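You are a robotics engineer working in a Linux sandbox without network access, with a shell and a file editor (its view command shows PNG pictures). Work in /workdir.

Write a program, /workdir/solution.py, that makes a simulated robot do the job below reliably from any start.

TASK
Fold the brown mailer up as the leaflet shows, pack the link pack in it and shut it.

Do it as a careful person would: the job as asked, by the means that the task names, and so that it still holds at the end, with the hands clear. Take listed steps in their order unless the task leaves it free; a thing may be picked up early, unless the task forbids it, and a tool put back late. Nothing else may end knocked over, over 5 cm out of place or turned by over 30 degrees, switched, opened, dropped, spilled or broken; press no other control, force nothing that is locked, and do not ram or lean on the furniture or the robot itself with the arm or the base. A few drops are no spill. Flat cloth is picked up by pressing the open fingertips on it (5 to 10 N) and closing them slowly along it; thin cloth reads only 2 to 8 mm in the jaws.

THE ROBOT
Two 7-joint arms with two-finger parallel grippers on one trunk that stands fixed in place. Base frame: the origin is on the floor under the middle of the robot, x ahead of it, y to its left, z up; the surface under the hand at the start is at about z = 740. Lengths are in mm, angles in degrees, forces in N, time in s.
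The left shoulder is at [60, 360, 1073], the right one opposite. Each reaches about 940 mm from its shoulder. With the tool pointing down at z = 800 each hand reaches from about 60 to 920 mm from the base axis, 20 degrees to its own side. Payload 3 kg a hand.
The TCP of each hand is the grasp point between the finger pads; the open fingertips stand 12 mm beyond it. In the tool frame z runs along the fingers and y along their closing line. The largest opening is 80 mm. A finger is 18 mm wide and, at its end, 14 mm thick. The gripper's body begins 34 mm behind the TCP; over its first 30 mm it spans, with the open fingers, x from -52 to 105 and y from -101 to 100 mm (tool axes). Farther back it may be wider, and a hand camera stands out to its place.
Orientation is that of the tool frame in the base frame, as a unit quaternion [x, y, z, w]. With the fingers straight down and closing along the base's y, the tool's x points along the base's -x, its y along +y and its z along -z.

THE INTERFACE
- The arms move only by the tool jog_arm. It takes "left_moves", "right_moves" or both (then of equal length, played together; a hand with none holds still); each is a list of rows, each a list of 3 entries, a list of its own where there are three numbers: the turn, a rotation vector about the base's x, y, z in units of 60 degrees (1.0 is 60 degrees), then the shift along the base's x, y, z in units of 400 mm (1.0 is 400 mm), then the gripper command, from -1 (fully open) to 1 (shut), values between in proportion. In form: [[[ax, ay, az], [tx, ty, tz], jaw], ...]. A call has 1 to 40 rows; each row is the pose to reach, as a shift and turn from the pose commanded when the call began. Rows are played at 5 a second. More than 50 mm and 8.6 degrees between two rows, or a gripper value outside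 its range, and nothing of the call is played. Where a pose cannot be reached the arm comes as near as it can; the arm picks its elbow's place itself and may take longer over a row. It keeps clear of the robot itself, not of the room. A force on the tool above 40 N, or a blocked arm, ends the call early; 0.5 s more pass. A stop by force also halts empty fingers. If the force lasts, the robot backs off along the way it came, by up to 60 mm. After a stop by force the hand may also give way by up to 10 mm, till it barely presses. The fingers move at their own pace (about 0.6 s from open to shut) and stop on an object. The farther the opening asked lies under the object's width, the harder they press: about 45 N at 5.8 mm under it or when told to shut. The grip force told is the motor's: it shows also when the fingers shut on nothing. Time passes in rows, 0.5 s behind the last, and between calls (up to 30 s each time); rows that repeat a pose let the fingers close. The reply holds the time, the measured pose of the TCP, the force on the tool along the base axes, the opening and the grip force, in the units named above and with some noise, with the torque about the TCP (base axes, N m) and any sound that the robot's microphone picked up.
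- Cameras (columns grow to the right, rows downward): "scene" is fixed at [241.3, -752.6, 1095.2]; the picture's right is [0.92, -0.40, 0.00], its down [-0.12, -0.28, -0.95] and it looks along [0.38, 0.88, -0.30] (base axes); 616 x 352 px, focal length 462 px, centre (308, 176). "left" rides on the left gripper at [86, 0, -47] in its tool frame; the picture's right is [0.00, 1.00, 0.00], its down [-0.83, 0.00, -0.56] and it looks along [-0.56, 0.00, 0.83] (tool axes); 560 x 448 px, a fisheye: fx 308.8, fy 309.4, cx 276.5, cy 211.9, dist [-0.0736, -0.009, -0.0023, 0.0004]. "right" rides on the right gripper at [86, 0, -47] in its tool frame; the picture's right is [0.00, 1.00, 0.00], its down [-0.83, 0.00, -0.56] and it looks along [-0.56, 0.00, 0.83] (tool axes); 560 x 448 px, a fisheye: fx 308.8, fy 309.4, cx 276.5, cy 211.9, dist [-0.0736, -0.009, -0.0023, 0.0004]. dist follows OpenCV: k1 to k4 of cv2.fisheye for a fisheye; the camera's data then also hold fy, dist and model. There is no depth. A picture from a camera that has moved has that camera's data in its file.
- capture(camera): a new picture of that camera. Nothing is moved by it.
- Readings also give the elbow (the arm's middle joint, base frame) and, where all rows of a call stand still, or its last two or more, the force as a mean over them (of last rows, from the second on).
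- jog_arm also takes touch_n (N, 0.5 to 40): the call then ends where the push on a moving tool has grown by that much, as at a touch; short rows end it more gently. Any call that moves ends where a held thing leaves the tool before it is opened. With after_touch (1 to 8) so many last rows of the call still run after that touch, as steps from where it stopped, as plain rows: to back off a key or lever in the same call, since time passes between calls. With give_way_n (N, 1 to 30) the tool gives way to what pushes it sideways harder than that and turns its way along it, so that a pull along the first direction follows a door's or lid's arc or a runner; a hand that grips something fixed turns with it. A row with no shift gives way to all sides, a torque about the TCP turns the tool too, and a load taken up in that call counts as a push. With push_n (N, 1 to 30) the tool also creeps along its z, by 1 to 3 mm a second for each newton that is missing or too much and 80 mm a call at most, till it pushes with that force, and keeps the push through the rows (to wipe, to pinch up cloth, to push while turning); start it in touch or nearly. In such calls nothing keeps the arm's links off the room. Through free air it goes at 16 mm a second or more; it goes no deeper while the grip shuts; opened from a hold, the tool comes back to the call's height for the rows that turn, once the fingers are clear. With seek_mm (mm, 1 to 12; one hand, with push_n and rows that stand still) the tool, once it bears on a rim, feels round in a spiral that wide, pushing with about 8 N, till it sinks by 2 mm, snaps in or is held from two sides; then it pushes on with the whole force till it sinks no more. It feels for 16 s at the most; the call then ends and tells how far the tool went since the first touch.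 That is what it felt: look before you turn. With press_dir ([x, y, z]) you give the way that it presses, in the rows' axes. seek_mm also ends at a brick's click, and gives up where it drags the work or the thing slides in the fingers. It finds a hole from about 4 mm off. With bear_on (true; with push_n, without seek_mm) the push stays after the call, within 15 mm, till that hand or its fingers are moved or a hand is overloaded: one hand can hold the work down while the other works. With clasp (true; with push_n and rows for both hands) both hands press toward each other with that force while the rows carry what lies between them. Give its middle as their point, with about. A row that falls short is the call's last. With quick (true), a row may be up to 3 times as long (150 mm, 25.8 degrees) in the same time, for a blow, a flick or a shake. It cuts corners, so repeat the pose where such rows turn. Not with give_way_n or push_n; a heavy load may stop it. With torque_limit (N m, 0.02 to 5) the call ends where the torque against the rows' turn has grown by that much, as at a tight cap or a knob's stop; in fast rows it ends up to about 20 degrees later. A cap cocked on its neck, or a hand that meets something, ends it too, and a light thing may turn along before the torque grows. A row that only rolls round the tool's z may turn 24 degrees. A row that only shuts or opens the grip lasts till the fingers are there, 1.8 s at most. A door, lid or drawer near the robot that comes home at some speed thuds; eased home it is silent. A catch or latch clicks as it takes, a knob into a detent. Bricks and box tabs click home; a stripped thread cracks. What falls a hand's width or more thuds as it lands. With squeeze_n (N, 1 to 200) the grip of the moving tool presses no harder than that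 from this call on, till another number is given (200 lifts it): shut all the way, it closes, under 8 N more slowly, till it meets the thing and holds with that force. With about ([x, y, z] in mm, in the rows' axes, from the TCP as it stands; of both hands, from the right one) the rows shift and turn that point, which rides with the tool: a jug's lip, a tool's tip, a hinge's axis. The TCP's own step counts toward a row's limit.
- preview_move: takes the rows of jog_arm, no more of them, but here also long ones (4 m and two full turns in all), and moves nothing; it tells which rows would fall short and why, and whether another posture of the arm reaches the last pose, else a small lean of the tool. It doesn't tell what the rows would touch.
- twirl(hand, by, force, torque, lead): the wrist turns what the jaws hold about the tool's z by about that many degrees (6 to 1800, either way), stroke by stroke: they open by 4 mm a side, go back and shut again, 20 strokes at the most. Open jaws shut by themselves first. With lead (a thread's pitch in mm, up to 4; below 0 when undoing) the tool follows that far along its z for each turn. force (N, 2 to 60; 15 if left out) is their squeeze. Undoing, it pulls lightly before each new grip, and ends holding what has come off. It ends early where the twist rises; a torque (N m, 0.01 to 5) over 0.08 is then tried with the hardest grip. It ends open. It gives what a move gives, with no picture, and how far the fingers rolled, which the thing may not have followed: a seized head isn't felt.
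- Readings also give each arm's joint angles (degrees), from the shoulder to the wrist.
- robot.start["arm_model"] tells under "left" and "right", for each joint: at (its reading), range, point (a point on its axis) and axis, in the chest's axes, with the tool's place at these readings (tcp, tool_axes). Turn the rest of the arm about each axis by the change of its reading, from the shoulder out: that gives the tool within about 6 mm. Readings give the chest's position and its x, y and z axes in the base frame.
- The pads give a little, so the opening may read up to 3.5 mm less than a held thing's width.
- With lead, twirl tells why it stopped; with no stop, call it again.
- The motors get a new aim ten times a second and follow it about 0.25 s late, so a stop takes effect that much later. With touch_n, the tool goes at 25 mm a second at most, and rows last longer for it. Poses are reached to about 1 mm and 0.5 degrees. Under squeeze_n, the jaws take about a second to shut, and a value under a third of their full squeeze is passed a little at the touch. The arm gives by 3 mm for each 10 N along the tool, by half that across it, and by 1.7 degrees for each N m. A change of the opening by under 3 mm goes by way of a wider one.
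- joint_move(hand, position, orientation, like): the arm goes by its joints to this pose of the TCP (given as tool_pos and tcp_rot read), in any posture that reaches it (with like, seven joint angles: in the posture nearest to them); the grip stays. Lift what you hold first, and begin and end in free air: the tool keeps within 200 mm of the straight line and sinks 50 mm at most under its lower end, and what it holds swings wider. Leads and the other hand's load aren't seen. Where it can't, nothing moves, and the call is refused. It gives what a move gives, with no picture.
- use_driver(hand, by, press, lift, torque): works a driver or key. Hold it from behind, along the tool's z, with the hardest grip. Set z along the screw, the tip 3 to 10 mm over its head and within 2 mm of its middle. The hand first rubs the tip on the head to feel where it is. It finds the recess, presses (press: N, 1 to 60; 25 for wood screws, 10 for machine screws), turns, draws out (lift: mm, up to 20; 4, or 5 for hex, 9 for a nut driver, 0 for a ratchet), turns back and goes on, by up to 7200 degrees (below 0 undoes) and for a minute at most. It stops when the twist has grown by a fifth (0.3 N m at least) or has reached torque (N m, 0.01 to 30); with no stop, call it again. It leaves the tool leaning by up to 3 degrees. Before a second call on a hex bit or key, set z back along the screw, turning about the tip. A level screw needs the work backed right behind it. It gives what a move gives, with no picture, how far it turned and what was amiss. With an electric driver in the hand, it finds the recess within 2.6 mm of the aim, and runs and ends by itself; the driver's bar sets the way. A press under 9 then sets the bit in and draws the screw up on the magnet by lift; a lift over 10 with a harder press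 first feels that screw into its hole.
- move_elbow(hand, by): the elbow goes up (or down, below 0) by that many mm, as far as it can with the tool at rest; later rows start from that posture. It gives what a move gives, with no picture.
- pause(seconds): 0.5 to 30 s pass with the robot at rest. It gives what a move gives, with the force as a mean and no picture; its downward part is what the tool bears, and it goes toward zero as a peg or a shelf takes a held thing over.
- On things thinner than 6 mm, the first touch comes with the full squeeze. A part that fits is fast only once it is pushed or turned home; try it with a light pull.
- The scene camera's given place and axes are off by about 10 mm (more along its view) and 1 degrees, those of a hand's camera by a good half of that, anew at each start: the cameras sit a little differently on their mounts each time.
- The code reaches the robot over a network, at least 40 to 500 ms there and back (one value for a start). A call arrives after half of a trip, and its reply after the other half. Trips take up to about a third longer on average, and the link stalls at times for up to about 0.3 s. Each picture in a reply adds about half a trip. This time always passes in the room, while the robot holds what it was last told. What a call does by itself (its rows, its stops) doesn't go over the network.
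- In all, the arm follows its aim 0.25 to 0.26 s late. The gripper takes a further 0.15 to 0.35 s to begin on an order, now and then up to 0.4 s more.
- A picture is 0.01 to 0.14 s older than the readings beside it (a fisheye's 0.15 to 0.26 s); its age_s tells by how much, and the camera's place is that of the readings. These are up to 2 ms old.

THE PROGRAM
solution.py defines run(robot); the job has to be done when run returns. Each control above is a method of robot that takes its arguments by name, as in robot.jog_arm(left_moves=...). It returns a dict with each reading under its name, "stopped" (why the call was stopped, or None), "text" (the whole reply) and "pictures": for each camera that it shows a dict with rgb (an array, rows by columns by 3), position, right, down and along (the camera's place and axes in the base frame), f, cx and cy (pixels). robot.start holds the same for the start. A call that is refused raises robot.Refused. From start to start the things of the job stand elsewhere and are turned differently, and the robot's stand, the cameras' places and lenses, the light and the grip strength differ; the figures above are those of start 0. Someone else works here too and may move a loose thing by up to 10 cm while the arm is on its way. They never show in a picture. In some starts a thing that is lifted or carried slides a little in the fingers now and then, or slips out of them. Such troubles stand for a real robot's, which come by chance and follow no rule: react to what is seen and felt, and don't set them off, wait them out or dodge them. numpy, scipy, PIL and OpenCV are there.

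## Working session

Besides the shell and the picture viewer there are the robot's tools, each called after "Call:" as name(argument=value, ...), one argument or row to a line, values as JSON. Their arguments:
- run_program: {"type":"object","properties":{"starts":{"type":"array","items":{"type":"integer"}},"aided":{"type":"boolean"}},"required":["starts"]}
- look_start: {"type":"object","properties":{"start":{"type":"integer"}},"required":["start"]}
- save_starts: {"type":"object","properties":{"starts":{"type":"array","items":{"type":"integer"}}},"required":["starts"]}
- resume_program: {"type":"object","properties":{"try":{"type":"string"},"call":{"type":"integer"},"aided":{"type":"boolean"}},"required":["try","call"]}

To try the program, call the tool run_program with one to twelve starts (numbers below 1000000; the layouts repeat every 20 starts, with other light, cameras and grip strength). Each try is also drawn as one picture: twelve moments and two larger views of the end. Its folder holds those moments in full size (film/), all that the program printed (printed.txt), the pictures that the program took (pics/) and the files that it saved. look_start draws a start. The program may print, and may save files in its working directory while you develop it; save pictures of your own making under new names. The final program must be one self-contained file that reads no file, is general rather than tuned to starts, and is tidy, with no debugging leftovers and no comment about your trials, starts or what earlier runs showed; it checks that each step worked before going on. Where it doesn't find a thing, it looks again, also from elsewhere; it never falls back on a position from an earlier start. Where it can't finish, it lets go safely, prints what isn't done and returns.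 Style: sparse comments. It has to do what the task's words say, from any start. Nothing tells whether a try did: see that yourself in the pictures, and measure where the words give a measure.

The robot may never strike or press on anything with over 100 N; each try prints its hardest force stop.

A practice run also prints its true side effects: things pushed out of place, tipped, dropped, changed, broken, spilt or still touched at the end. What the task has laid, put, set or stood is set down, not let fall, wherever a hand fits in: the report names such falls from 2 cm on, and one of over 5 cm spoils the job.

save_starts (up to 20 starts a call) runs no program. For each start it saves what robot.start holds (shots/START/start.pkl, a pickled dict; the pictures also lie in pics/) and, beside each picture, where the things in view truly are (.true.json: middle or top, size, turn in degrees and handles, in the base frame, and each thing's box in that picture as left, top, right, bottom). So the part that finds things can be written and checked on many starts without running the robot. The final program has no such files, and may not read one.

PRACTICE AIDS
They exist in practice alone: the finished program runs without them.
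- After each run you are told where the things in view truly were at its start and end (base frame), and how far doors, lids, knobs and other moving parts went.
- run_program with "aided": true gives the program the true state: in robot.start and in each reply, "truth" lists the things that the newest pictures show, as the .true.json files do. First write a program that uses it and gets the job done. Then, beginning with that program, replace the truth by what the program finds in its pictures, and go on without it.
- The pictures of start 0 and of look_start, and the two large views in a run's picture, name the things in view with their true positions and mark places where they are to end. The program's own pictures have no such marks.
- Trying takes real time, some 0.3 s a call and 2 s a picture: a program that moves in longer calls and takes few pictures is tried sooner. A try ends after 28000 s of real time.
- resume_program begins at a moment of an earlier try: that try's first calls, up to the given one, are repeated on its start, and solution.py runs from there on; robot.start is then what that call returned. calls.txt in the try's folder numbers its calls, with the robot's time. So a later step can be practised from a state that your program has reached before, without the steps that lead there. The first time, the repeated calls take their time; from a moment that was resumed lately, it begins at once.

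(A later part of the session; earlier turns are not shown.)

```bash
cd /workdir && cat dev/eye.py
```

```text
def blank_panels():
    """Name: parent, a point of the crease, the crease's direction, outline."""
    def both(half):
        return half + [(-x, y) for x, y in half[::-1]]
    panels = {'base': (None, (0, 0), (0, 0), both([(83.3, -51.5), (83.3, 51.5)])),
              'front': ('base', (0, -51.5), (-1, 0), both([(80, -89.5), (80, -51.5)])),
              'back': ('base', (0, 51.5), (1, 0), both([(80, 51.5), (80, 99.4)])),
              'lid': ('back', (0, 99.4), (1, 0), both([(72, 99.4), (72, 199)])),
              'tuck': ('lid', (0, 199), (1, 0), both([(67, 199), (67, 221), (64, 231), (57, 238), (47, 241)]))}
    ear = [(80, 54.3), (123, 54.3), (127, 58), (127, 81), (103, 95), (80, 97)]
    for h, s in SIDE.items():
        for name, parent, outline in (
                ('back ear', 'back', ear), ('front ear', 'front', [(x, -y) for x, y in ear]),
                ('outer', 'base', [(83.3, -53), (131.3, -53), (131.3, 53), (83.3, 53)]),
                ('top', h + ' outer', [(131.3, -49), (138.1, -49), (138.1, 49), (131.3, 49)]),
                ('inner', h + ' top', [(138.1, -49), (184, -46), (184, 46), (138.1, 49)]),
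                ('wing', 'lid', [(72, 102), (80, 104), (92, 113), (111, 143), (111, 179), (72, 191)])):
            panels[h + ' ' + name] = parent, (-s * outline[0][0], 0), (0, s), [(-s * x, y) for x, y in outline]
        panels[h + ' of notch'] = 'front', (0, 0), (0, 0), [(-s * x, y) for x, y in ((80, -80), (80, -99.5), (11, -99.5), (1, -80))]
    return panels


PANELS = blank_panels()


def frame_of(state):
    return Frame(state['x'], state['y'], state['yaw'])


def mailer_faces(state):
    """Both faces of every panel, in the base frame."""
    B = frame_of(state)
    frames, faces = {None: (B.R, B.at(0, 0, 1.5))}, []
    for name, (parent, point, axis, outline) in PANELS.items():
        R, t = frames[parent]
        fold = R @ cv2.Rodrigues(vec(*axis, 0) * np.radians(state.get(name, 0)))[0]
        frames[name] = fold, t + (R - fold)[:, :2] @ point
        middle = outline @ fold.T[:2] + frames[name][1]
        faces += [middle + 1.5 * fold[:, 2], middle - 1.5 * fold[:, 2]]
    return faces


def mailer_points(state):
    faces = mailer_faces(state)[::2]
    return np.vstack([np.linspace(f, np.roll(f, 1, 0), 3, endpoint=False).reshape(-1, 3) for f in faces] + [f.mean(0) for f in faces])


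def pack_faces(state):
    low = frame_of(state).at(*[(x, y, state.get('z', 0)) for x, y in ((-47.5, -26), (47.5, -26), (47.5, 26), (-47.5, 26))])
    top = low + (0, 0, 30)
    return [top] + [np.array([low[i - 1], low[i], top[i], top[i - 1]]) for i in range(4)]


def grown(mask, by):
    if by < 0:
        return ~grown(~mask, -by)
    return cv2.distanceTransform((~mask).astype(np.uint8), cv2.DIST_L2, 5) < by + 0.5


def patches(mask, least):
    _, label, stats, _ = cv2.connectedComponentsWithStats(mask.astype(np.uint8))
    return mask & (stats[:, 4] > least)[label]


def tints(rgb):
    log = np.log(cv2.GaussianBlur(rgb.astype(np.float32), (0, 0), 0.8) + 4)
    return log[..., 0] - log[..., 2], log[..., 1] - (log[..., 0] + log[..., 2]) / 2, log[..., 1]


class Camera:
    """A hand camera, with the mat's colour as it sees it and the error of its mount."""

    def __init__(self, picture):
        warm, green, light = tints(picture['rgb'])
        lit = light > 3.2
        mat = lit & (warm < np.percentile(warm[lit], 5) + 0.2)
        self.warm, self.green, self.light = (np.median(t[mat]) for t in (warm, green, light))
        self.mount = np.zeros(7)


class View:
    """One picture as rays: to the rim of a thing, to the thing itself and to the ground beside it."""

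    def __init__(self, camera, picture, leaflet):
        self.camera, self.picture = camera, picture
        warm, green, light = tints(picture['rgb'])
        warm, green, lit = warm - camera.warm, green - camera.green, light > 2.7
        self.mat = patches(grown(grown(lit & (warm < 0.24) & (green > -0.12), -2), 2), 1500)
        self.paper = grown(grown((warm > 0.42) & (warm < 0.87) & (green > -0.1) & (light > camera.light), -2), 2)
        card = lit & (warm > 0.87) & (green > -0.1)
        rays, kind = self.samples(card, self.mat, warm - 0.55)
        # The leaflet's drawings are as brown as the card.
        sure = (kind < 1) | (leaflet.local(self.on_table(rays))[:, 1] < -5 if leaflet else True)
        self.card = rays[sure], kind[sure]
        self.pack = self.samples(grown(grown(grown(green < -0.24, -1), 12), -11), self.mat | card, -0.2 - green)

    def samples(self, mask, ground, level):
        count, label, stats, _ = cv2.connectedComponentsWithStats(grown(grown(mask, -1), 1).astype(np.uint8))
        beside = np.bincount(label[grown(ground, 3)], minlength=count)
        mask = ((beside > 25) & (stats[:, 4] > 200) & (np.arange(count) > 0))[label]
        ground = ground & ~mask
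        near, rim = grown(mask, 3) & grown(ground, 3), []
        for du, dv in ((1, 0), (0, 1)):
            beyond = np.roll(level, (-dv, -du), (0, 1))
            v, u = np.nonzero((near & (level * beyond < 0))[:-2, :-2])
            rim.append(np.c_[u, v] + np.outer(level[v, u] / (level - beyond)[v, u], (du, dv)))
        sets = np.vstack(rim), np.argwhere(grown(mask, -2))[:, ::-1], np.argwhere(grown(ground, -2) & grown(mask, 90))[:, ::-1]
        sets = [s[np.random.default_rng(0).permutation(len(s))[:n]] for s, n in zip(sets, (600, 200, 400))]
        return self.rays(np.vstack(sets)), np.repeat((0, 1, -1), [len(s) for s in sets])

    def rays(self, pixels):
        p = self.picture
        d = (pixels - (p['cx'], p['cy'])) / (p['f'], p['fy'])
        r = np.linalg.norm(d, axis=1) + 1e-9
        a = np.linspace(0, 1.4, 500)
        a = np.interp(r, a * np.polyval([*p['dist'][::-1], 1], a * a), a)
        return np.c_[d * (np.sin(a) / r)[:, None], np.cos(a)]

    def eye(self):
        p, mount = self.picture, self.camera.mount
        R = np.c_[p['right'], p['down'], p['along']]
        return p['position'] + R @ mount[:3], R @ cv2.Rodrigues(np.radians(mount[3:6]))[0]

    def on_table(self, rays, height=0):
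        place, R = self.eye()
        rays = rays @ R.T
        return place + rays * (TABLE + height - place[2]) / np.minimum(rays[:, 2:], -0.01)

    def misfit(self, thing, faces):
        """How many pixels each ray lies on the wrong side of the faces' outline; close faces count less."""
        (rays, kind), (place, R) = getattr(self, thing), self.eye()
        sizes = np.array([len(f) for f in faces])
        first, corners = np.cumsum(sizes) - sizes, (np.vstack(faces) - place) @ R
        after = np.arange(len(corners)) + 1
        after[first + sizes - 1] = first
        n = np.cross(corners, corners[after])
        middles = np.repeat(np.add.reduceat(corners, first) / sizes[:, None], sizes, 0)
        trust = np.clip(np.linalg.norm(middles, axis=1) / 250, 0.3, 1)
        n /= np.copysign(np.linalg.norm(n, axis=1) / trust, -np.sum(n * middles, 1))[:, None]
        out = np.maximum.reduceat(n @ rays.T, first).min(0) * self.picture['f'] - self.camera.mount[6]
        return np.where(kind, np.maximum(out * kind - 1, 0), out)


FACES = {'card': mailer_faces, 'pack': pack_faces}


def settle(errors, doubt, scales):
    """Robust least squares for a change that is expected to be within doubt."""
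    x = np.zeros(len(doubt))
    for scale in scales:
        e = errors(x * doubt)
        J = np.array([errors((x + d) * doubt) - e for d in np.diag(0.02 / doubt)]).T * doubt / 0.02
        weighted = J.T / (1 + (e / scale) ** 2) / (3 * scale) ** 2
        x -= np.linalg.solve(weighted @ J + np.eye(len(x)), weighted @ e + x)
    return x * doubt


def all_errors(thing, views, state):
    faces = FACES[thing](state)
    return np.concatenate([v.misfit(thing, faces) for v in views])


def fit(thing, views, state, doubt, scales=(16, 12, 8, 6, 4, 3, 2, 1.5, 1, 1, 1)):
    """The state nearby that explains the views best; doubt names the numbers that may change."""
    def changed(by):
        return {**state, **{k: state.get(k, 0) + d for k, d in zip(doubt, by)}}
    return changed(settle(lambda by: all_errors(thing, views, changed(by)), vec(*doubt.values()), scales))


def mismatch(thing, views, state):
    errors = all_errors(thing, views, state)
    return np.mean(np.minimum(abs(errors) / 5, 1) ** 2) if len(errors) > 300 else 1


def search(thing, views, state):
    """Finds the thing, folded as in state, wherever it lies and however it is turned."""
    seen = np.vstack([v.on_table(rays[kind > 0], 10) for v in views for rays, kind in [getattr(v, thing)]])
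    seen = seen[np.all(abs(seen[:, :2] - (550, 0)) < (450, 650), axis=1)]
    require(len(seen) > 50, 'the %s is not in sight' % thing)
    guesses = []
    for yaw in range(-180, 180, 12):
        guess = {**state, 'x': 0, 'y': 0, 'yaw': yaw}
        guess['x'], guess['y'], _ = seen.mean(0) - np.vstack(FACES[thing](guess)).mean(0)
        guesses.append(fit(thing, views, guess, dict(x=100, y=100, yaw=20), (60, 60, 40, 30, 20, 14, 10, 7, 5)))
    best = min(guesses, key=lambda g: mismatch(thing, views, g))
    return fit(thing, views, best, dict(x=30, y=30, yaw=15))


def calibrate(views, state):
    """Finds the errors of the cameras' mounts from several views of the flat blank."""
    cameras = list(dict.fromkeys(v.camera for v in views))

    def placed(by):
        for camera, mount in zip(cameras, by[3:].reshape(-1, 7)):
            camera.mount = mount
        return {**state, **{k: state[k] + d for k, d in zip(('x', 'y', 'yaw'), by)}}
    doubt = vec(30, 30, 10, *(8, 8, 8, 1, 1, 1, 0.5) * len(cameras))
    return placed(settle(lambda by: all_errors('card', views, placed(by)), doubt, (10, 6, 4, 3, 2, 1, 1, 0.7, 0.7, 0.7)))


def measure_room(room, views):
    """The table's near edge, the wall beside it and the line on which the leaflet stands."""
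    def spots(v, mask):
        return v.on_table(v.rays(np.argwhere(mask)[:, ::-1]))[:, :2]
    mat = np.vstack([spots(v, grown(v.mat, -2))[::7] for v in views])
    mat = mat[np.all(abs(mat - (550, 0)) < (450, 650), axis=1)]
    room.edge = np.percentile(mat[abs(mat[:, 1]) < 300, 0], 0.2) - 5
    room.outboard['left'] = np.percentile(mat[:, 1], 99.9) + 100
    rim = np.vstack([spots(v, v.paper & grown(v.mat, 3)) for v in views])
    rim = rim[(abs(rim[:, 0] - room.edge - 390) < 190) & (abs(rim[:, 1]) < 390)]
    lines = [(a, abs(rim @ (cos(a), sin(a)) - d) < 4) for a in range(-30, 31) for d in range(450, 1000, 3)]
    a, on = max(lines, key=lambda line: line[1].sum())
    if on.sum() > 150:
        along = np.percentile(rim[on] @ (-sin(a), cos(a)), (2, 98)).mean()
        room.leaflet = Frame(*np.mean(rim[on] @ (cos(a), sin(a))) * vec(cos(a), sin(a)) + along * vec(-sin(a), cos(a)), a - 90)


def view_pose(target, az, lean, far):
    q = Pose(vec(0, 0, 0), az, lean, 0, 0)
    return moved(q, target - turn(q).apply(vec(86, 0, -47) + far * vec(-sin(26), 0, cos(26))))


class Sight:
    """Where the mailer and the pack lie and how the mailer is folded, as the hand cameras show it."""
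    PLACE = dict(x=15, y=15, yaw=6)
    FITS = 0.12

    def __init__(self, A):
        self.A, self.cameras, self.state, self.options = A, {}, None, {}

    def frame(self):
        return frame_of(self.state)

    def note(self, changes):
        self.state = {**(self.state or {}), **changes}
        self.A.room.mailer = mailer_points(self.state)

    def view(self, h):
        picture = self.A.robot.capture(camera=h)['pictures'][h]
        if h not in self.cameras:
            self.cameras[h] = Camera(picture)
        return View(self.cameras[h], picture, self.A.room.leaflet)

    def overview(self, attempt):
        x, y = ((440, 210), (520, 160), (400, 270))[attempt % 3]
        for h in SIDE:
            self.A.fly(h, Pose(vec(x, y * SIDE[h], TABLE + 370), 180, 22, 0, 0), height=290)
        return [self.view(h) for h in SIDE]

    def expect(self, options):
        """Names the creases now in work, each with its angle in every outcome that is to be told apart."""
        self.options = options

    def outcomes(self):
        return [self.state] + [{**self.state, **dict(zip(self.options, angles))} for angles in zip(*self.options.values())]

    def read(self, views, guesses):
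        """The first guess stands unless the views speak clearly against it."""
        walls = {k: 2 for k, on in (('front', 'front'), ('back', 'back'), ('lid', 'back')) if guesses[0][on] > 60}
        firm, best, least = {**self.PLACE, **walls}, None, self.FITS
        loose = {**self.PLACE, **dict.fromkeys(walls, 6), **dict.fromkeys(self.options, 15)}
        for guess, doubt, handicap in [(guesses[0], firm, 0), (guesses[0], loose, 0.006)] + [(g, loose, 0.012) for g in guesses[1:]]:
            if handicap < least:
                state = fit('card', views, guess, doubt, (16, 10, 6, 4, 3, 2, 1.5, 1, 1))
                score = mismatch('card', views, state) + handicap
                if score < least:
                    best, least = state, score
        return best

    def look(self, expected={}):
        """Looks from where the hands are; the mailer has to lie about where it was believed to."""
        self.note(expected)
        views, before = [self.view(h) for h in SIDE], self.frame()
        state = self.read(views, self.outcomes())
        require(state, 'the mailer does not look as it should')
        self.note(state)
        B = self.frame()
        require(np.linalg.norm(B.c - before.c) < 15 and abs(wrap(B.yaw - before.yaw)) < 7, 'the mailer has moved')
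        return B

    def find(self, attempt):
        """Looks over the whole table."""
        views = self.overview(attempt)
        state = self.read(views, self.outcomes()) or self.read(views, [search('card', views, g) for g in self.outcomes()])
        require(state, 'the mailer is not to be made out')
        self.note(state)
        self.find_pack(views)

    def find_pack(self, views, z=0):
        """Notes the pack's place, if the views show it."""
        if sum(np.sum(v.pack[1] == 0) for v in views) > 80:
            state = search('pack', views, {'z': z})
            if mismatch('pack', views, state) < self.FITS:
                self.A.room.pack = frame_of(state)
                return self.A.room.pack

    def held_pack(self, h, z):
        """How far the pack, carried at the height z, lies from the middle of the jaws, and how far it has sunk."""
        views, q = [self.view(h)], self.A.cmd[h]
        state = fit('pack', views, dict(x=q.p[0], y=q.p[1], yaw=q.az, z=z), dict(x=15, y=15, yaw=3, z=6))
        require(mismatch('pack', views, state) < self.FITS, 'the pack hangs askew')
        return (frame_of(state).c - q.p) * (1, 1, 0), z - state['z']
```

```bash
cd /workdir && ./pz 059; ./lr 059_start42 36 110
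```

```text
# start23
z 0.2 -108.6,0.2[3,-9,2] -108.6,0.2[2,-9,2] -108.7,0.2[0,-14,3] -108.6,0.2[1,-14,3] -108.5,0.3[0,-23,2] -108.3,0.3[0,-24,2] -89.6,38.3[5,-20,17]F52 # start24
z 0.3 -109.8,0.6[0,-6,2] -109.8,0.6[1,-6,0] -109.7,0.6[-2,-13,2] -109.6,0.6[-1,-14,1] -109.2,0.3[3,-22,6] -109.1,0.3[2,-21,6] -92.0,36.7[5,-21,16]F48 # start26
z 0.2 -108.6,1.0[-1,-6,1] -108.5,1.0[-2,-5,2] -108.5,1.0[0,-13,6] -108.5,1.0[-1,-13,4] -108.3,1.1[-1,-20,4] -108.2,1.0[-1,-20,4] -108.0,1.0[0,-21,4] -107.7,0.9[-1,-20,2] -107.4,0.9[-2,-21,1] -107.1,0.8[-3,-21,1] -84.8,41.2[-2,-15,17]F57 # start29
z 0.4 z 0.3 -109.8,1.1[0,-7,1] -109.8,1.1[0,-9,1] -109.7,1.1[1,-15,3] -109.6,1.1[1,-16,2] -109.5,1.1[2,-20,4] -109.4,1.1[0,-19,3] -109.0,1.3[-2,-23,0] -108.7,1.3[-3,-24,0] -88.1,39.8[3,-17,17]F54 # start37
z 0.2 -107.7,1.2[-1,-5,1] -107.7,1.2[0,-5,1] -107.6,1.3[1,-14,3] -107.5,1.3[1,-13,4] -107.3,1.2[0,-21,4] -107.2,1.2[-1,-21,5] -105.8,1.2[-1,-20,2] -105.7,1.2[-2,-21,3] -105.7,1.2[-2,-22,2] -105.5,1.2[-3,-22,1] -83.2,41.3[-1,-15,14]F57 # start38
z 0.2 -109.7,0.9[1,-4,0] -109.7,0.9[1,-4,1] -109.6,0.9[2,-11,2] -109.7,0.9[2,-11,2] -109.5,0.9[2,-17,2] -109.0,0.8[3,-18,3] -108.8,0.9[0,-22,2] -108.6,0.9[0,-21,4] -89.5,39.0[4,-17,15]F53 # start39
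z 0.1 -108.6,2.0[1,-7,0] -108.6,2.0[1,-5,1] -108.7,3.6[2,-14,0]F2 -108.7,3.6[1,-14,0]F2 -108.1,4.3[1,-19,1]F2 -108.0,4.3[2,-19,1]F2 -107.6,4.6[-1,-22,1]F3 -107.4,4.5[-1,-22,2]F2 -88.0,39.7[-4,-14,10]F52 # start42
z 0.2 -108.4,1.2[1,-7,0] -108.4,1.1[1,-7,1] -108.3,2.0[-1,-12,0] -108.2,2.0[-1,-12,1] -107.7,3.4[-2,-17,0]F3 -107.5,3.4[0,-17,1]F3 -106.8,3.3[0,-20,0]F3 -106.7,3.3[1,-20,0]F3 -106.4,3.1[2,-23,0]F2 -106.2,3.1[2,-22,1]F2 -83.6,28.9[1,0,-1] z 0.0 -108.5,0.6[1,-6,2] -108.5,0.6[1,-7,0] -108.5,0.7[-1,-12,0] -108.4,0.7[1,-12,0] -108.1,0.9[1,-18,0] -107.7,1.1[1,-18,0] -107.5,0.9[1,-20,2] -107.3,0.9[0,-20,2] -107.0,0.9[1,-23,1] -106.8,0.9[0,-22,2] -91.1,35.8[3,-19,13]F45 36 prise:66<114 R [25.8,-107.5,3.4] F [0,-17,1] w 0 | F3 [410,26] -141
37 prise:65<114 R [26.3,-106.8,3.3] F [0,-20,0] w 0 | F3 [410,26] -141
38 prise:66<114 R [26.5,-106.7,3.3] F [1,-20,0] w 0 | F3 [410,26] -141
39 prise:65<114 R [26.5,-106.4,3.1] F [2,-23,0] w 0 | F2 [410,26] -141
40 prise:66<114 R [26.6,-106.2,3.1] F [2,-22,1] w 0 | F2 [410,25] -141
41 prise:74<114 R [25.6,-83.6,28.9] F [1,0,-1] w 0 |  [411,25] -141
42 raise_front:115 R [25.2,-129.1,29.3] F [-1,0,0] w 0 |  [411,25] -141
# look 44 raise_front:116 m=0.004 d [0.2,-0,0.4] F0/0 0.6s
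! TROUBLE 44 raise_front:117 the front wall slipped off the finger
45 withdraw:554 R [22,-132.6,29.2] F [0,0,1] w 36 |  [411,25] -141
46 withdraw:554 R [21.9,-130.8,80.4] F [-1,0,-1] w 36 |  [411,25] -141
47 withdraw:554 L [-25.7,13.8,8.6] F [0,6,29] w 79.6 |  [411,25] -141
48 withdraw:554 L [-25.1,39.1,34.2] F [-1,0,0] w 80 |  [411,25] -141
49 withdraw:559 R [21.7,-131,178.9] F [0,0,-1] w 36 |  [411,25] -141
50 withdraw:559 R [358.4,-99.6,153.5] F [0,0,0] w 36 |  [411,25] -141
51 withdraw:559 R [230.9,321.6,278.2] F [0,0,0] w 36 |  [411,25] -141
52 withdraw:559 L [-24.7,38.9,219.7] F [0,0,0] w 80 |  [411,25] -141
53 withdraw:559 L [-200.9,-204.1,278.1] F [0,0,-1] w 80 |  [411,25] -141
54  L [-136.3,-127.9,357.9] F [-1,0,0] w 80 |  [411,25] -141
55  R [130,197,358.6] F [0,0,0] w 36 |  [411,25] -141
# look 57  m=0.002 d [-0.5,-0.7,0.1] F0/0 0.3s
# pack 57  [501.1,255.9,-124.7] [502,256,755] 55
58 raise_front:98 R [228.7,322.2,278.3] F [-1,-1,0] w 36 |  [411,25] -141
59 raise_front:99 L [-25,15.6,120.7] F [0,1,0] w 80 |  [411,25] -141
! REFUSED 59 raise_front:100 it found no way there; nothing moved
61 raise_front:100 R [455.8,-121.7,130.4] F [1,0,0] w 36 |  [411,25] -141
62 raise_front:100 R [24.9,-134.3,130.3] F [1,0,0] w 36 |  [411,25] -141
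# look 64 raise_front:101 m=0.005 d [0.3,0.4,0.3] F0/0 0.3s
65 raise_front:102 L [-24.7,14.4,15.1] F [0,0,0] w 80 |  [411,25] -141
66 raise_front:103 R [24.6,-134.3,59.2] F [-1,0,-1] w 0 |  [411,25] -141
67 raise_front:107 R [25.4,-114.1,2.8] F [0,1,-1] w 0 |  [411,25] -141
68 raise_front:108 R [25,-113.5,0] F [0,0,0] w 0 |  [411,25] -141
69 raise_front:109 R [25.1,-113.5,0] F [0,-1,0] w 0 |  [411,25] -141
70 raise_front:111 L [-25.2,14.8,9.1] F [0,0,2] w 80 |  [411,25] -141
71 raise_front:111 L [-25.2,14.7,8.5] F [1,3,30] w 80 |  [411,25] -141
# look 73 raise_front:112 m=0.002 d [0.4,0,0.4] F0/0 0.3s
74 prise:65<114 R [24.9,-108.5,0.6] F [1,-6,2] w 0 |  [411,25] -141
75 prise:66<114 R [24.9,-108.5,0.6] F [1,-7,0] w 0 |  [411,25] -141
76 prise:65<114 R [25,-108.5,0.7] F [-1,-12,0] w 0 |  [411,25] -141
77 prise:66<114 R [25,-108.4,0.7] F [1,-12,0] w 0 |  [411,25] -141
78 prise:65<114 R [25.3,-108.1,0.9] F [1,-18,0] w 0 |  [411,24] -141
79 prise:66<114 R [25.5,-107.7,1.1] F [1,-18,0] w 0 |  [411,24] -141
80 prise:65<114 R [25.8,-107.5,0.9] F [1,-20,2] w 0 |  [411,24] -141
81 prise:66<114 R [25.9,-107.3,0.9] F [0,-20,2] w 0 |  [411,24] -141
82 prise:65<114 R [26.1,-107,0.9] F [1,-23,1] w 0 |  [411,24] -140
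83 prise:66<114 R [26.2,-106.8,0.9] F [0,-22,2] w 0 |  [411,24] -140
84 prise:74<114 R [25.6,-91.1,35.8] F [3,-19,13] w 0 | F45 [412,23] -140
85 raise_front:115 R [25.5,-127.1,30.2] F [0,0,0] w 0 | F19 [412,23] -140
# look 87 raise_front:116 m=0.004 d [0.7,0.2,0.2] F20/19 0.5s
88 raise_front:119 R [24.7,-24.7,28.5] F [0,-9,0] w 0 | F138 lfe-6 rfe-6 [412,23] -140
89 overbend:81<120 R [24.6,-22.5,26.8] F [-1,-15,4] w 0 | F142 lfe-15 rfe-15 [412,23] -140
90 overbend:82<120 R [24.7,-22.3,26.8] F [-1,-15,3] w 0 | F142 lfe-17 rfe-17 [412,23] -140
91 overbend:81<120 R [24.8,-21.1,25.5] F [1,-15,9] w 0 | F146 [412,23] -140
92 overbend:82<120 R [24.8,-20.4,24.9] F [1,-15,9] w 0 | F147 [412,23] -140
93 overbend:81<120 R [24.6,-19.4,23.6] F [2,-15,15] w 0 | F150 lfe-38 rfe-38 [412,23] -140
94 overbend:82<120 R [25,-18.1,20.9] F [0,-12,7] w 0 | F156 lfe-61 rfe-61 [412,23] -140
95 overbend:88<120 R [25.8,-73.1,28.5] F [0,0,1] w 0 | F89 [412,23] -140
96 raise_front:121 R [25.4,-72.9,158.9] F [0,0,0] w 0 | F89 [412,23] -140
97 raise_front:121 R [96,-19.6,105.7] F [0,-1,0] w 0.6 | F89 [412,23] -140
! STOP 97 raise_front:121 stopped (right hand): the force on the tool passed its limit at 40 N 
! TROUBLE 97 raise_front:121 stopped (right hand): the force on the tool passed its limit at 40 N 
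98 withdraw:554 R [95.8,-19.7,105.9] F [1,0,0] w 36.1 | F89 [412,23] -140
99 withdraw:554 R [81.5,-46.1,144.7] F [0,0,0] w 36.1 | F89 [412,23] -140
100 withdraw:554 L [-24.7,13.7,9.2] F [0,1,0] w 80 | F89 [412,23] -140
101 withdraw:554 L [-23.5,46.2,46.3] F [1,-1,0] w 80 | F89 [412,23] -140
102 withdraw:559 R [80.6,-45.6,177.3] F [0,0,0] w 36.1 | F89 [412,23] -140
! REFUSED 102 withdraw:559 it found no way there; nothing moved
104 withdraw:559 R [407.2,-36.3,152.6] F [0,0,0] w 36.1 | F89 [412,23] -140
105 withdraw:559 R [235.3,315.6,278.6] F [-1,1,1] w 36.1 | F89 [412,23] -140
106 withdraw:559 L [-23.7,48.6,220.1] F [0,0,0] w 80 | F89 [412,23] -140
107 withdraw:559 L [-203.6,-203.8,278.3] F [1,0,0] w 80 | F89 [412,23] -140
108  L [-167,-38.3,358.3] F [1,-1,1] w 80 | F89 [412,23] -140
109  R [39.6,205.9,358.6] F [0,0,1] w 36.1 | F89 [412,23] -140
```

```bash
cd /workdir && ls runs | tail -12; ls runs/059_start42 | head; sed -n 94,106p runs/059_start42/calls.txt | cut -c1-300; cat runs/059_start42/printed.txt | head -20
```

```text
055_start9
056_start9
057_start9
058_start9
059_start23
059_start24
059_start26
059_start29
059_start37
059_start38
059_start39
059_start42
calls.txt
film
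film.png
hist.pkl
log.txt
looks.pkl
pics
printed.txt
snaps.pkl
solution.py
94 185.9 s jog_arm
95 188.0 s jog_arm
96 189.6 s joint_move
97 190.9 s jog_arm
98 192.4 s jog_arm
99 193.3 s jog_arm
100 194.8 s jog_arm
101 196.1 s jog_arm
102 198.7 s joint_move
103 202.3 s joint_move
104 204.7 s jog_arm
105 207.4 s joint_move
106 210.7 s joint_move
```

```bash
cd /workdir && cat mkd; ls dev
```

```text
#!/usr/bin/env python3
# mkd [RUN STEP] : debug build; with RUN STEP resumes at that step. env UPTO, TRIES, EXTRA(file)
import sys,os,glob,pickle,base64
src=[open(f'/workdir/dev/{n}.py').read() for n in('core','eye','job','dbg')]; J=src[2].split('\n')
src[2]=src[2].replace('for attempt in range(5)','for attempt in range(%s)'%os.environ.get('TRIES',5))
d=src[3].replace('JOBLINE',str([l.startswith('def survey') for l in J].index(True)+1)).replace('JOBLEN',str(len(J))).replace('UPTO',os.environ.get('UPTO','99'))
if len(sys.argv)>1:
    run=glob.glob('/workdir/runs/'+sys.argv[1]+'*')[0]; Z=pickle.load(open(run+'/snaps.pkl','rb'))[int(sys.argv[2])]
    d=d.replace('RESUME = None','RESUME = pickle.loads(base64.b64decode(%r))'%base64.b64encode(pickle.dumps(Z))); print(os.path.basename(run),'call',Z['n'])
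if os.environ.get('EXTRA'): d+=open(os.environ['EXTRA']).read()
open('/workdir/solution.py','w').write(''.join(src[:3])+d); compile(open('/workdir/solution.py').read(),'s','exec')
a.png
cam.py
chk.py
core.py
dbg.py
dry.py
eye.py
handview.py
job.py
lay.py
layouts.pkl
model.py
old
ov0.png
ov1.png
overview.py
play.py
t.png
t17.py
t18.py
t2.png
v051
v053
v1.py
x_seat.py
```

```bash
cd /workdir && cat dev/dbg.py; cat dev/dry.py; cat clr
```

```text
import pickle, sys, base64, time
RESUME = None
LOG = open('log.txt', 'w'); HIST = []; TRUTH = {}; LOOKS = []; SNAPS = {}; OFF = [0]
NJ = survey.__code__.co_firstlineno - JOBLINE
NM = {'front wall': 'front', 'back wall': 'back', 'tuck flap': 'tuck', 'lid': 'lid'}
for _h in SIDE: NM.update({_h + ' outer wall': _h + ' outer', _h + ' wall top': _h + ' top', _h + ' inner wall': _h + ' inner', _h + ' lid wing': _h + ' wing', _h + ' back ear': _h + ' back ear', _h + ' front ear': _h + ' front ear'})
def short(k): return ''.join(w[0] for w in k.split()) if ' ' in k else k[0].upper()
def log(*a):
    LOG.write(' '.join(str(np.round(x, 1).tolist()).replace(' ', '') if isinstance(x, np.ndarray) else (f'{x:.1f}' if isinstance(x, float) else str(x)) for x in a) + '\n'); LOG.flush()
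def where():
    f = sys._getframe(); out = []
    while f:
        if NJ < f.f_lineno < NJ + JOBLEN and f.f_code.co_filename == where.__code__.co_filename and f.f_code.co_name not in ('work', 'run'): out.append(f'{f.f_code.co_name}:{f.f_lineno - NJ}')
        f = f.f_back
    return '<'.join(out[:2])
def true_state():
    t = {NM[k]: v['now'] for k, v in TRUTH.items() if k in NM and 'now' in v}; m = TRUTH.get('brown mailer')
    return {**t, 'x': m['centre'][0], 'y': m['centre'][1], 'yaw': m['yaw']} if m else t
def brief(s): return ' '.join(f'{short(k)}{s[k]:.0f}' for k in PANELS if abs(s.get(k, 0)) > 1.4)
def now(): return len(HIST) - 1 + OFF[0]
class Spy:
    def __init__(s, robot):
        s.robot = robot; s.Refused = robot.Refused; s.start = {**(RESUME['start'] if RESUME else {}), **robot.start}; s.S = None; s.keep(s.start, 'start', {})
    def keep(s, r, tag, kw):
        HIST.append({**(HIST[-1] if HIST else {}), **{k: v for k, v in r.items() if k not in ('pictures', 'text')}, 'tag': tag, 'kw': kw})
        for t in r.get('truth') or []: TRUTH[t['name'].replace('brown mailer ', '')] = t
    def __getattr__(s, name):
        def f(**kw):
            try: r = getattr(s.robot, name)(**kw)
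            except s.Refused as e:
                log('! REFUSED', now(), where(), str(e)[:200]); s.keep({}, 'refused', kw); raise
            s.keep(r, name, kw)
            if name != 'capture':
                h = kw.get('hand') or ('left' if 'left_moves' in kw else 'right'); B = s.S.frame() if s.S and s.S.state else Frame(0, 0, 0)
                tip = vec(*r[h + '_tool_pos']) + Rot.from_quat(r[h + '_tcp_rot']).apply((0, 0, TIP)); m = TRUTH.get('brown mailer', {})
                log(' ', now(), name[1], where(), h[0].upper(), B.local(tip), 'F', (vec(*r[h + '_ft_force']) @ B.R).round().astype(int), 'w', r[h + '_grip_width'], '|', brief(true_state()), m.get('centre', ''), m.get('yaw', ''), *re.findall('heard:.*', r['text']))
            if r.get('stopped') and 'as was asked' not in r['stopped']: log('! STOP', now(), where(), r['stopped'][:150])
            return r
        return f
_read, _require, _view, _find_pack = Sight.read, require, Sight.view, Sight.find_pack
def require(ok, why):
    if not ok: log('! TROUBLE', now(), where(), why)
    _require(ok, why)
def slim(p): return {**p, 'rgb': cv2.imencode('.png', p['rgb'])[1]}
def cams(S): return {h: dict(c.__dict__) for h, c in S.cameras.items()}
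def read(S, views, guesses):
    t0 = time.process_time(); fits = S.FITS; S.FITS = 9; st = _read(S, views, guesses); S.FITS = fits; t = true_state(); m = mismatch('card', views, st)
    LOOKS.append(dict(n=now(), at=where(), pics=[(h, slim(v.picture)) for v in views for h, c in S.cameras.items() if c is v.camera], cams=cams(S), state=S.state, options=S.options, guesses=guesses, truth=t, got=st, hands={k: v for k, v in HIST[-1].items() if 'tool_pos' in k or 'tcp_rot' in k or 'width' in k}))
    if t: log('# look', now(), where(), f'm={m:.3f}', 'd', vec(st['x'] - t['x'], st['y'] - t['y'], wrap(st['yaw'] - t['yaw'])), ' '.join(f'{short(k)}{st[k]:.0f}/{t.get(k, 0):.0f}' for k in PANELS if k in S.options or abs(st[k] - t.get(k, 0)) > 4), f'{time.process_time() - t0:.1f}s')
    else: log('# look', now(), where(), f'm={m:.3f}', vec(st['x'], st['y'], st['yaw']), brief(st))
    return st if m < fits else None
def find_pack(S, views, z=0):
    P = _find_pack(S, views, z); t = TRUTH.get('link pack', {})
    LOOKS.append(dict(n=now(), at='pack ' + where(), pics=[(h, slim(v.picture)) for v in views for h, c in S.cameras.items() if c is v.camera], cams=cams(S), state=S.state, truth=t))
    log('# pack', now(), where(), P and vec(*P.c[:2], P.yaw), t.get('centre', ''), t.get('yaw', ''))
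    return P
_held = Sight.held_pack
def held(S, h, z):
    global mismatch
    old = mismatch; seen = []
    def mismatch(*a): seen.append(old(*a)); LOOKS.append(dict(n=now(), at='pack held', pics=[(h, slim(a[1][0].picture))], cams=cams(S), state=S.state, truth=TRUTH.get('link pack', {}))); return seen[-1]
    try: r = _held(S, h, z)
    finally: mismatch = old; log('# held', now(), f'm={seen[-1]:.3f}', TRUTH.get('link pack', {}).get('centre'), S.A.place(h))
    log('# held', now(), *r); return r
Sight.read, Sight.find_pack, Sight.held_pack = read, find_pack, held
_work, _run = work, run
def work(A, S, step, *hand):
    i = [s[1:] for s in STEPS].index((step, *hand)); A.robot.S = S; R = A.room; fr = lambda F: F and (F.c[0], F.c[1], F.yaw)
    if RESUME and i < RESUME['i']: return
    if RESUME and i == RESUME['i']:
        Z = RESUME; OFF[0] = Z['n']; R.edge, R.outboard = Z['edge'], Z['outboard']; R.leaflet, R.pack = (f and Frame(*f) for f in (Z['leaflet'], Z['pack']))
        for h, d in Z['cams'].items(): S.cameras[h] = Camera.__new__(Camera); S.cameras[h].__dict__.update(d)
        A.holds = Z['holds']; A.cmd = {h: Pose(*q) for h, q in Z['cmd'].items()}; S.note(Z['state']); S.options = Z['options']
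    if i > UPTO: raise SystemExit
    SNAPS[i] = dict(i=i, n=now(), start={k: A.robot.start[k] for k in ('arm_model', 'chest position', 'chest axes')}, edge=R.edge, outboard=dict(R.outboard), leaflet=fr(R.leaflet), pack=fr(R.pack), cams=cams(S), holds=dict(A.holds), cmd={h: tuple(q) for h, q in A.cmd.items()}, state=S.state, options=S.options)
    log('==', i, STEPS[i][0], 'call', now(), 't', A.r.get('time'), brief(true_state()))
    why = _work(A, S, step, *hand)
    if why: log('! GAVE UP', why)
    return why
def run(robot):
    try: _run(Spy(robot))
    except SystemExit: pass
    finally:
        log('== end', now(), HIST[-1].get('time'), brief(true_state()))
        for n, o in (('hist', HIST), ('looks', LOOKS), ('snaps', SNAPS)): pickle.dump(o, open(n + '.pkl', 'wb'))
import sys,inspect as I,time; sys.path.insert(0,'/workdir/dev')
import os; os.environ['OMP_NUM_THREADS']=os.environ['OPENBLAS_NUM_THREADS']='1'
import model as MD, pickle, numpy as np
from scipy.spatial.transform import Rotation as Rot
LAY=pickle.load(open('/workdir/dev/layouts.pkl','rb')); LEFTY=[403,402,462,463,404,500,457,501,463,408,511,405,465,404,404,412,410,407,456,457]
NM={'front':'front wall','back':'back wall','tuck':'tuck flap'}
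for h in('left','right'): NM.update({h+' outer':h+' outer wall',h+' top':h+' wall top',h+' inner':h+' inner wall',h+' wing':h+' lid wing'})
def dry(i,jit=0,upto=99,pics=None):
    G={}; exec(compile(''.join(open(f'/workdir/dev/{n}.py').read() for n in('core','eye','job')),'sol','exec'),G); Frame=G['Frame']; Pose=G['Pose']; SIDE=G['SIDE']
    L=dict(LAY[i]); start=pickle.load(open(f'/workdir/shots/{i}/start.pkl','rb')); worst={}; notes=[]; W={'step':'','calls':0}; SC=MD.Scene()
    lf=Frame(*L['leaflet']); SC.T['o:leaflet']=(lf.R,lf.c); SC.T['o:wall']=(np.eye(3),np.array([0,LEFTY[i]+112,740.]))
    if jit:
        rng=np.random.default_rng(jit*100+i)
        for _ in range(999):
            k='mailer' if jit%2 else 'pack'; a=rng.uniform(0,6.3); N=dict(L); N[k]=tuple(np.array(L[k])+(90*np.cos(a),90*np.sin(a),rng.uniform(-20,20)))
            R=G['Room'](); R.leaflet=lf; R.pack=Frame(*N['pack']); pts=np.vstack([np.linspace(f,np.roll(f,1,0),6).reshape(-1,3) for f in G['mailer_faces'](dict(zip(('x','y','yaw'),N['mailer'])))])
            if R.gap(pts).min()>12 and N[k][0]>L['edge']+70 and N['pack'][1]<LEFTY[i]-50 and lf.local(R.pack.c)[1]<-60: L=N; break
    P=Frame(*L['pack']); SC.T['o:pack']=(P.R,P.c)
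    def where():
        for f in I.stack(0):
            if f.filename=='sol' and f.lineno>NJ: return f'{f.function}:{f.lineno-NJ}'
    NJ=sum(len(open(f'/workdir/dev/{n}.py').readlines()) for n in('core','eye'))
    def note(kind,v,lim,at):
        if v<lim and v<worst.get((W['step'],kind),(1e9,))[0]: worst[W['step'],kind]=(round(float(v),1),at)
    class Fake:
        Refused=KeyError
        def __init__(s):
            s.start=start; s.q={h:np.array(start[h+'_joint angles'],float) for h in SIDE}; s.C={h:G['Chain'](h,start) for h in SIDE}; s.w=dict.fromkeys(SIDE,80.); s.cmd={}
            for h in SIDE: s.cmd[h]=s.fk(h); SC.hand(h,*s.cmd[h],80,s.q[h])
            s.start={**start,**s.reply(None)}
        def fk(s,h): p,R,_,_=s.C[h].forward(s.q[h][None]); return p[0],Rot.from_matrix(R[0])
        def reply(s,st):
            r={'stopped':st,'text':'heard: click'}
            for h in SIDE: p,R=s.fk(h); r.update({h+'_tool_pos':p,h+'_tcp_rot':R.as_quat(),h+'_ft_force':np.zeros(3),h+'_grip_width':s.w[h],h+'_joint angles':s.q[h]})
            return r
        def check(s,h,at,card=False):
            q=s.q[h]; C=s.C[h]; SC.hand(h,*s.fk(h),s.w[h],q); k=h[0].upper()
            m=np.minimum(q-C.low,C.high-q); note(f'{k} j{m.argmin()+1}',m.min(),4,at)
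            for d,a,b in SC.dists('L','R',12)[:1]: note('LR',d,12,f'{at} {a}-{b}')
            for d,a,b in SC.dists(k,('o','t','c') if card else('o','t'),20):
                if b[0]=='t' and a[2]=='f': continue
                if b=='o:pack' and W['step']=='pack_in' and a[2]=='f': continue
                note(b if b[0]!='c' else 'card',d,{'t':4,'o':10,'c':20}[b[0]],f'{at} {a}')
        def ik(s,h,p,R,n):
            q,e=s.C[h].solve(s.q[h][None],G['posed'](p,R,0,0),n); s.q[h]=q[0]; return e[0]*300
        def jog_arm(s,**kw):
            h='left' if 'left_moves' in kw else 'right'; rows=kw[h+'_moves']; p0,R0=s.cmd[h]; at=where(); W['calls']+=1; last=np.zeros((2,3)); lp=p0
            if 'touch_n' in kw: rows=rows[:max(1,len(rows)*6//10)]
            for j,(r,t,jaw) in enumerate(rows):
                assert np.linalg.norm(t-last[1])*400<=50 and np.degrees((Rot.from_rotvec(np.array(r)*60,degrees=True)*Rot.from_rotvec(last[0]*60,degrees=True).inv()).magnitude())<=8.6,at
                last=np.array([r,t]); s.cmd[h]=(p0+np.array(t)*400,Rot.from_rotvec(np.array(r)*60,degrees=True)*R0); s.w[h]=40*(1-jaw)
                if np.linalg.norm(s.cmd[h][0]-lp)>12 or j==len(rows)-1: lp=s.cmd[h][0]; note('short',-s.ik(h,*s.cmd[h],5),-1,at); s.check(h,at)
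            if pics and at in pics[0]: s.card(); pics[1].append(SC.draw(*pics[2],c=(480,-30,830),scale=.62,W=620,H=420,text=f'{i} {at}'))
            return s.reply('as was asked' if 'touch_n' in kw else None)
        def card(s):
            st=S.state or dict(zip(('x','y','yaw'),L['mailer'])); SC.card({NM.get(k,k):v for k,v in st.items()},(st['x'],st['y']),st['yaw'])
        def joint_move(s,hand,position,orientation,like):
            a=s.q[hand]; at=where(); W['calls']+=1; s.q[hand]=np.array(like); s.cmd[hand]=(np.array(position),Rot.from_quat(orientation)); s.ik(hand,*s.cmd[hand],5); b=s.q[hand]; s.card()
            for q in np.linspace(a,b,int(abs(b-a).max()/10)+3): s.q[hand]=q; s.check(hand,'fly '+at,not A.holds[hand] and not A.holds[G['OTHER'][hand]]=='x')
            return s.reply(None)
    def require(ok,why):
        if not ok and ('reach' in str(why)): notes.append(f'{why} {where()}')
    G['require']=require; SG=G['Sight']; SG.view=lambda s,h:None
    def look(s,e={}): s.note(e); return s.frame()
    SG.look=look
    SG.held_pack=lambda *a:(np.zeros(3),0)
    def fp(s,v,z=0): s.A.room.pack=P if not W.get('in') else s.frame(); return s.A.room.pack
    SG.find_pack=fp
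    def mr(room,v): room.edge=L['edge']-10; room.leaflet=lf; room.outboard['left']=LEFTY[i]+100
    st0={**dict.fromkeys(G['PANELS'],0),**dict(zip(('x','y','yaw'),L['mailer']))}
    G.update(measure_room=mr,search=lambda *a:st0,calibrate=lambda *a:st0,mismatch=lambda *a:0)
    def prise(A,h,inward,*a): A.shift(h,inward*6); A.shift(h,inward*17+(0,0,38))
    G['prise']=prise; old=G['take_front']
    def tf(A,S,h,goal,*a,**k):
        fr=G['slide_way'](A.room,S.state,goal); rim=S.frame().local(np.vstack([np.linspace(f,np.roll(f,1,0),8).reshape(-1,3) for f in G['mailer_faces'](S.state)]))
        g=[A.room.gap(F.at(*rim)).min() for F in fr]; note('sweep',min(g),min(10,g[0]-1),f'{np.argmin(g)}/{len(g)}'); W.setdefault('st',[]).append(goal.c[:2].round().astype(int).tolist()); old(A,S,h,goal,*a,**k)
    G['take_front']=tf; fp0=G['front_plans']
    def fpl(A,B): r=fp0(A,B); W['plan']=r[0],len(r); return r
    G['front_plans']=fpl
    A=G['Arms'](Fake()); S=SG(A); g0=A.grip
    def grip(h,w,**kw):
        if W['step']=='pack_in' and w==0: SC.T.pop('o:pack',None); W['in']=1
        g0(h,w,**kw)
    A.grip=grip
    for _,step,*hand in G['STEPS'][:upto]:
        W['step']=step.__name__+''.join(' '+h[0] for h in hand)
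        try: step(A,S,0,*hand)
        except G['Trouble'] as e: notes.append(f"{W['step']}: {e}")
    return f"== {i} {W.get('plan')} {W.get('st')} calls {W['calls']} {notes or ''}\n"+''.join(f'   {k[0]} | {k[1]} {v[0]} @{v[1]}\n' for k,v in worst.items())
if __name__=='__main__':
    from multiprocessing import Pool
    args=[(int(a.split('j')[0]),int((a+'j0').split('j')[1]),int(os.environ.get('UPTO',99))) for a in sys.argv[1:]]
    with Pool(os.cpu_count()) as p: print(''.join(p.starmap(dry,args,1)))
#!/usr/bin/env python3
# clr RUN|- [lim] [from] [to]: closest hand-hand and non-finger hand-card/table approaches, also along the rows
import sys,glob; sys.path.insert(0,'/workdir/dev')
from model import *
run=sorted(glob.glob('/workdir/runs/*'))[-1] if sys.argv[1]=='-' else glob.glob('/workdir/runs/'+sys.argv[1]+'*')[0]
lim=float(sys.argv[2]) if len(sys.argv)>2 else 15
lo=int(sys.argv[3]) if len(sys.argv)>3 else 0; hi=int(sys.argv[4]) if len(sys.argv)>4 else 9999
H=pickle.load(open(run+'/hist.pkl','rb')); ang={}; best={}
def note(S,i,card=True):
    for d,a,b in S.dists('L','R',lim)+[x for x in S.dists(('L','R'),('c','t') if card else 't',lim/2) if x[1][2]!='f']:
        if d<best.get((a,b),(99,))[0]: best[a,b]=(d,i)
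for i,r in enumerate(H):
    if lo<=i<=hi and i and r['tag']=='jog_arm' and 'kw' in r:
        o=H[i-1]
        for h in AM:
            rows=r['kw'].get(h+'_moves') or []; q=o[h+'_joint angles']
            far=max([np.linalg.norm(w[1])*400 for w in rows]+[0])>60
            for w in rows[:-1] if far else []:
                p=np.array(o[h+'_tool_pos'])+np.array(w[1])*400; R=Rot.from_rotvec(np.array(w[0])*60,degrees=True)*Rot.from_quat(o[h+'_tcp_rot'])
                q,e=ik(h,p,R,q,15); S.hand(h,p,R,40*(1-w[2]),q); note(S,i-.5)
    S=from_hist(r,ang)
    if lo<=i<=hi: note(S,i)
print('; '.join(f'{i}:{a}-{b.replace("c:","")} {d}' for (a,b),(d,i) in sorted(best.items(),key=lambda x:x[1][1])))
```

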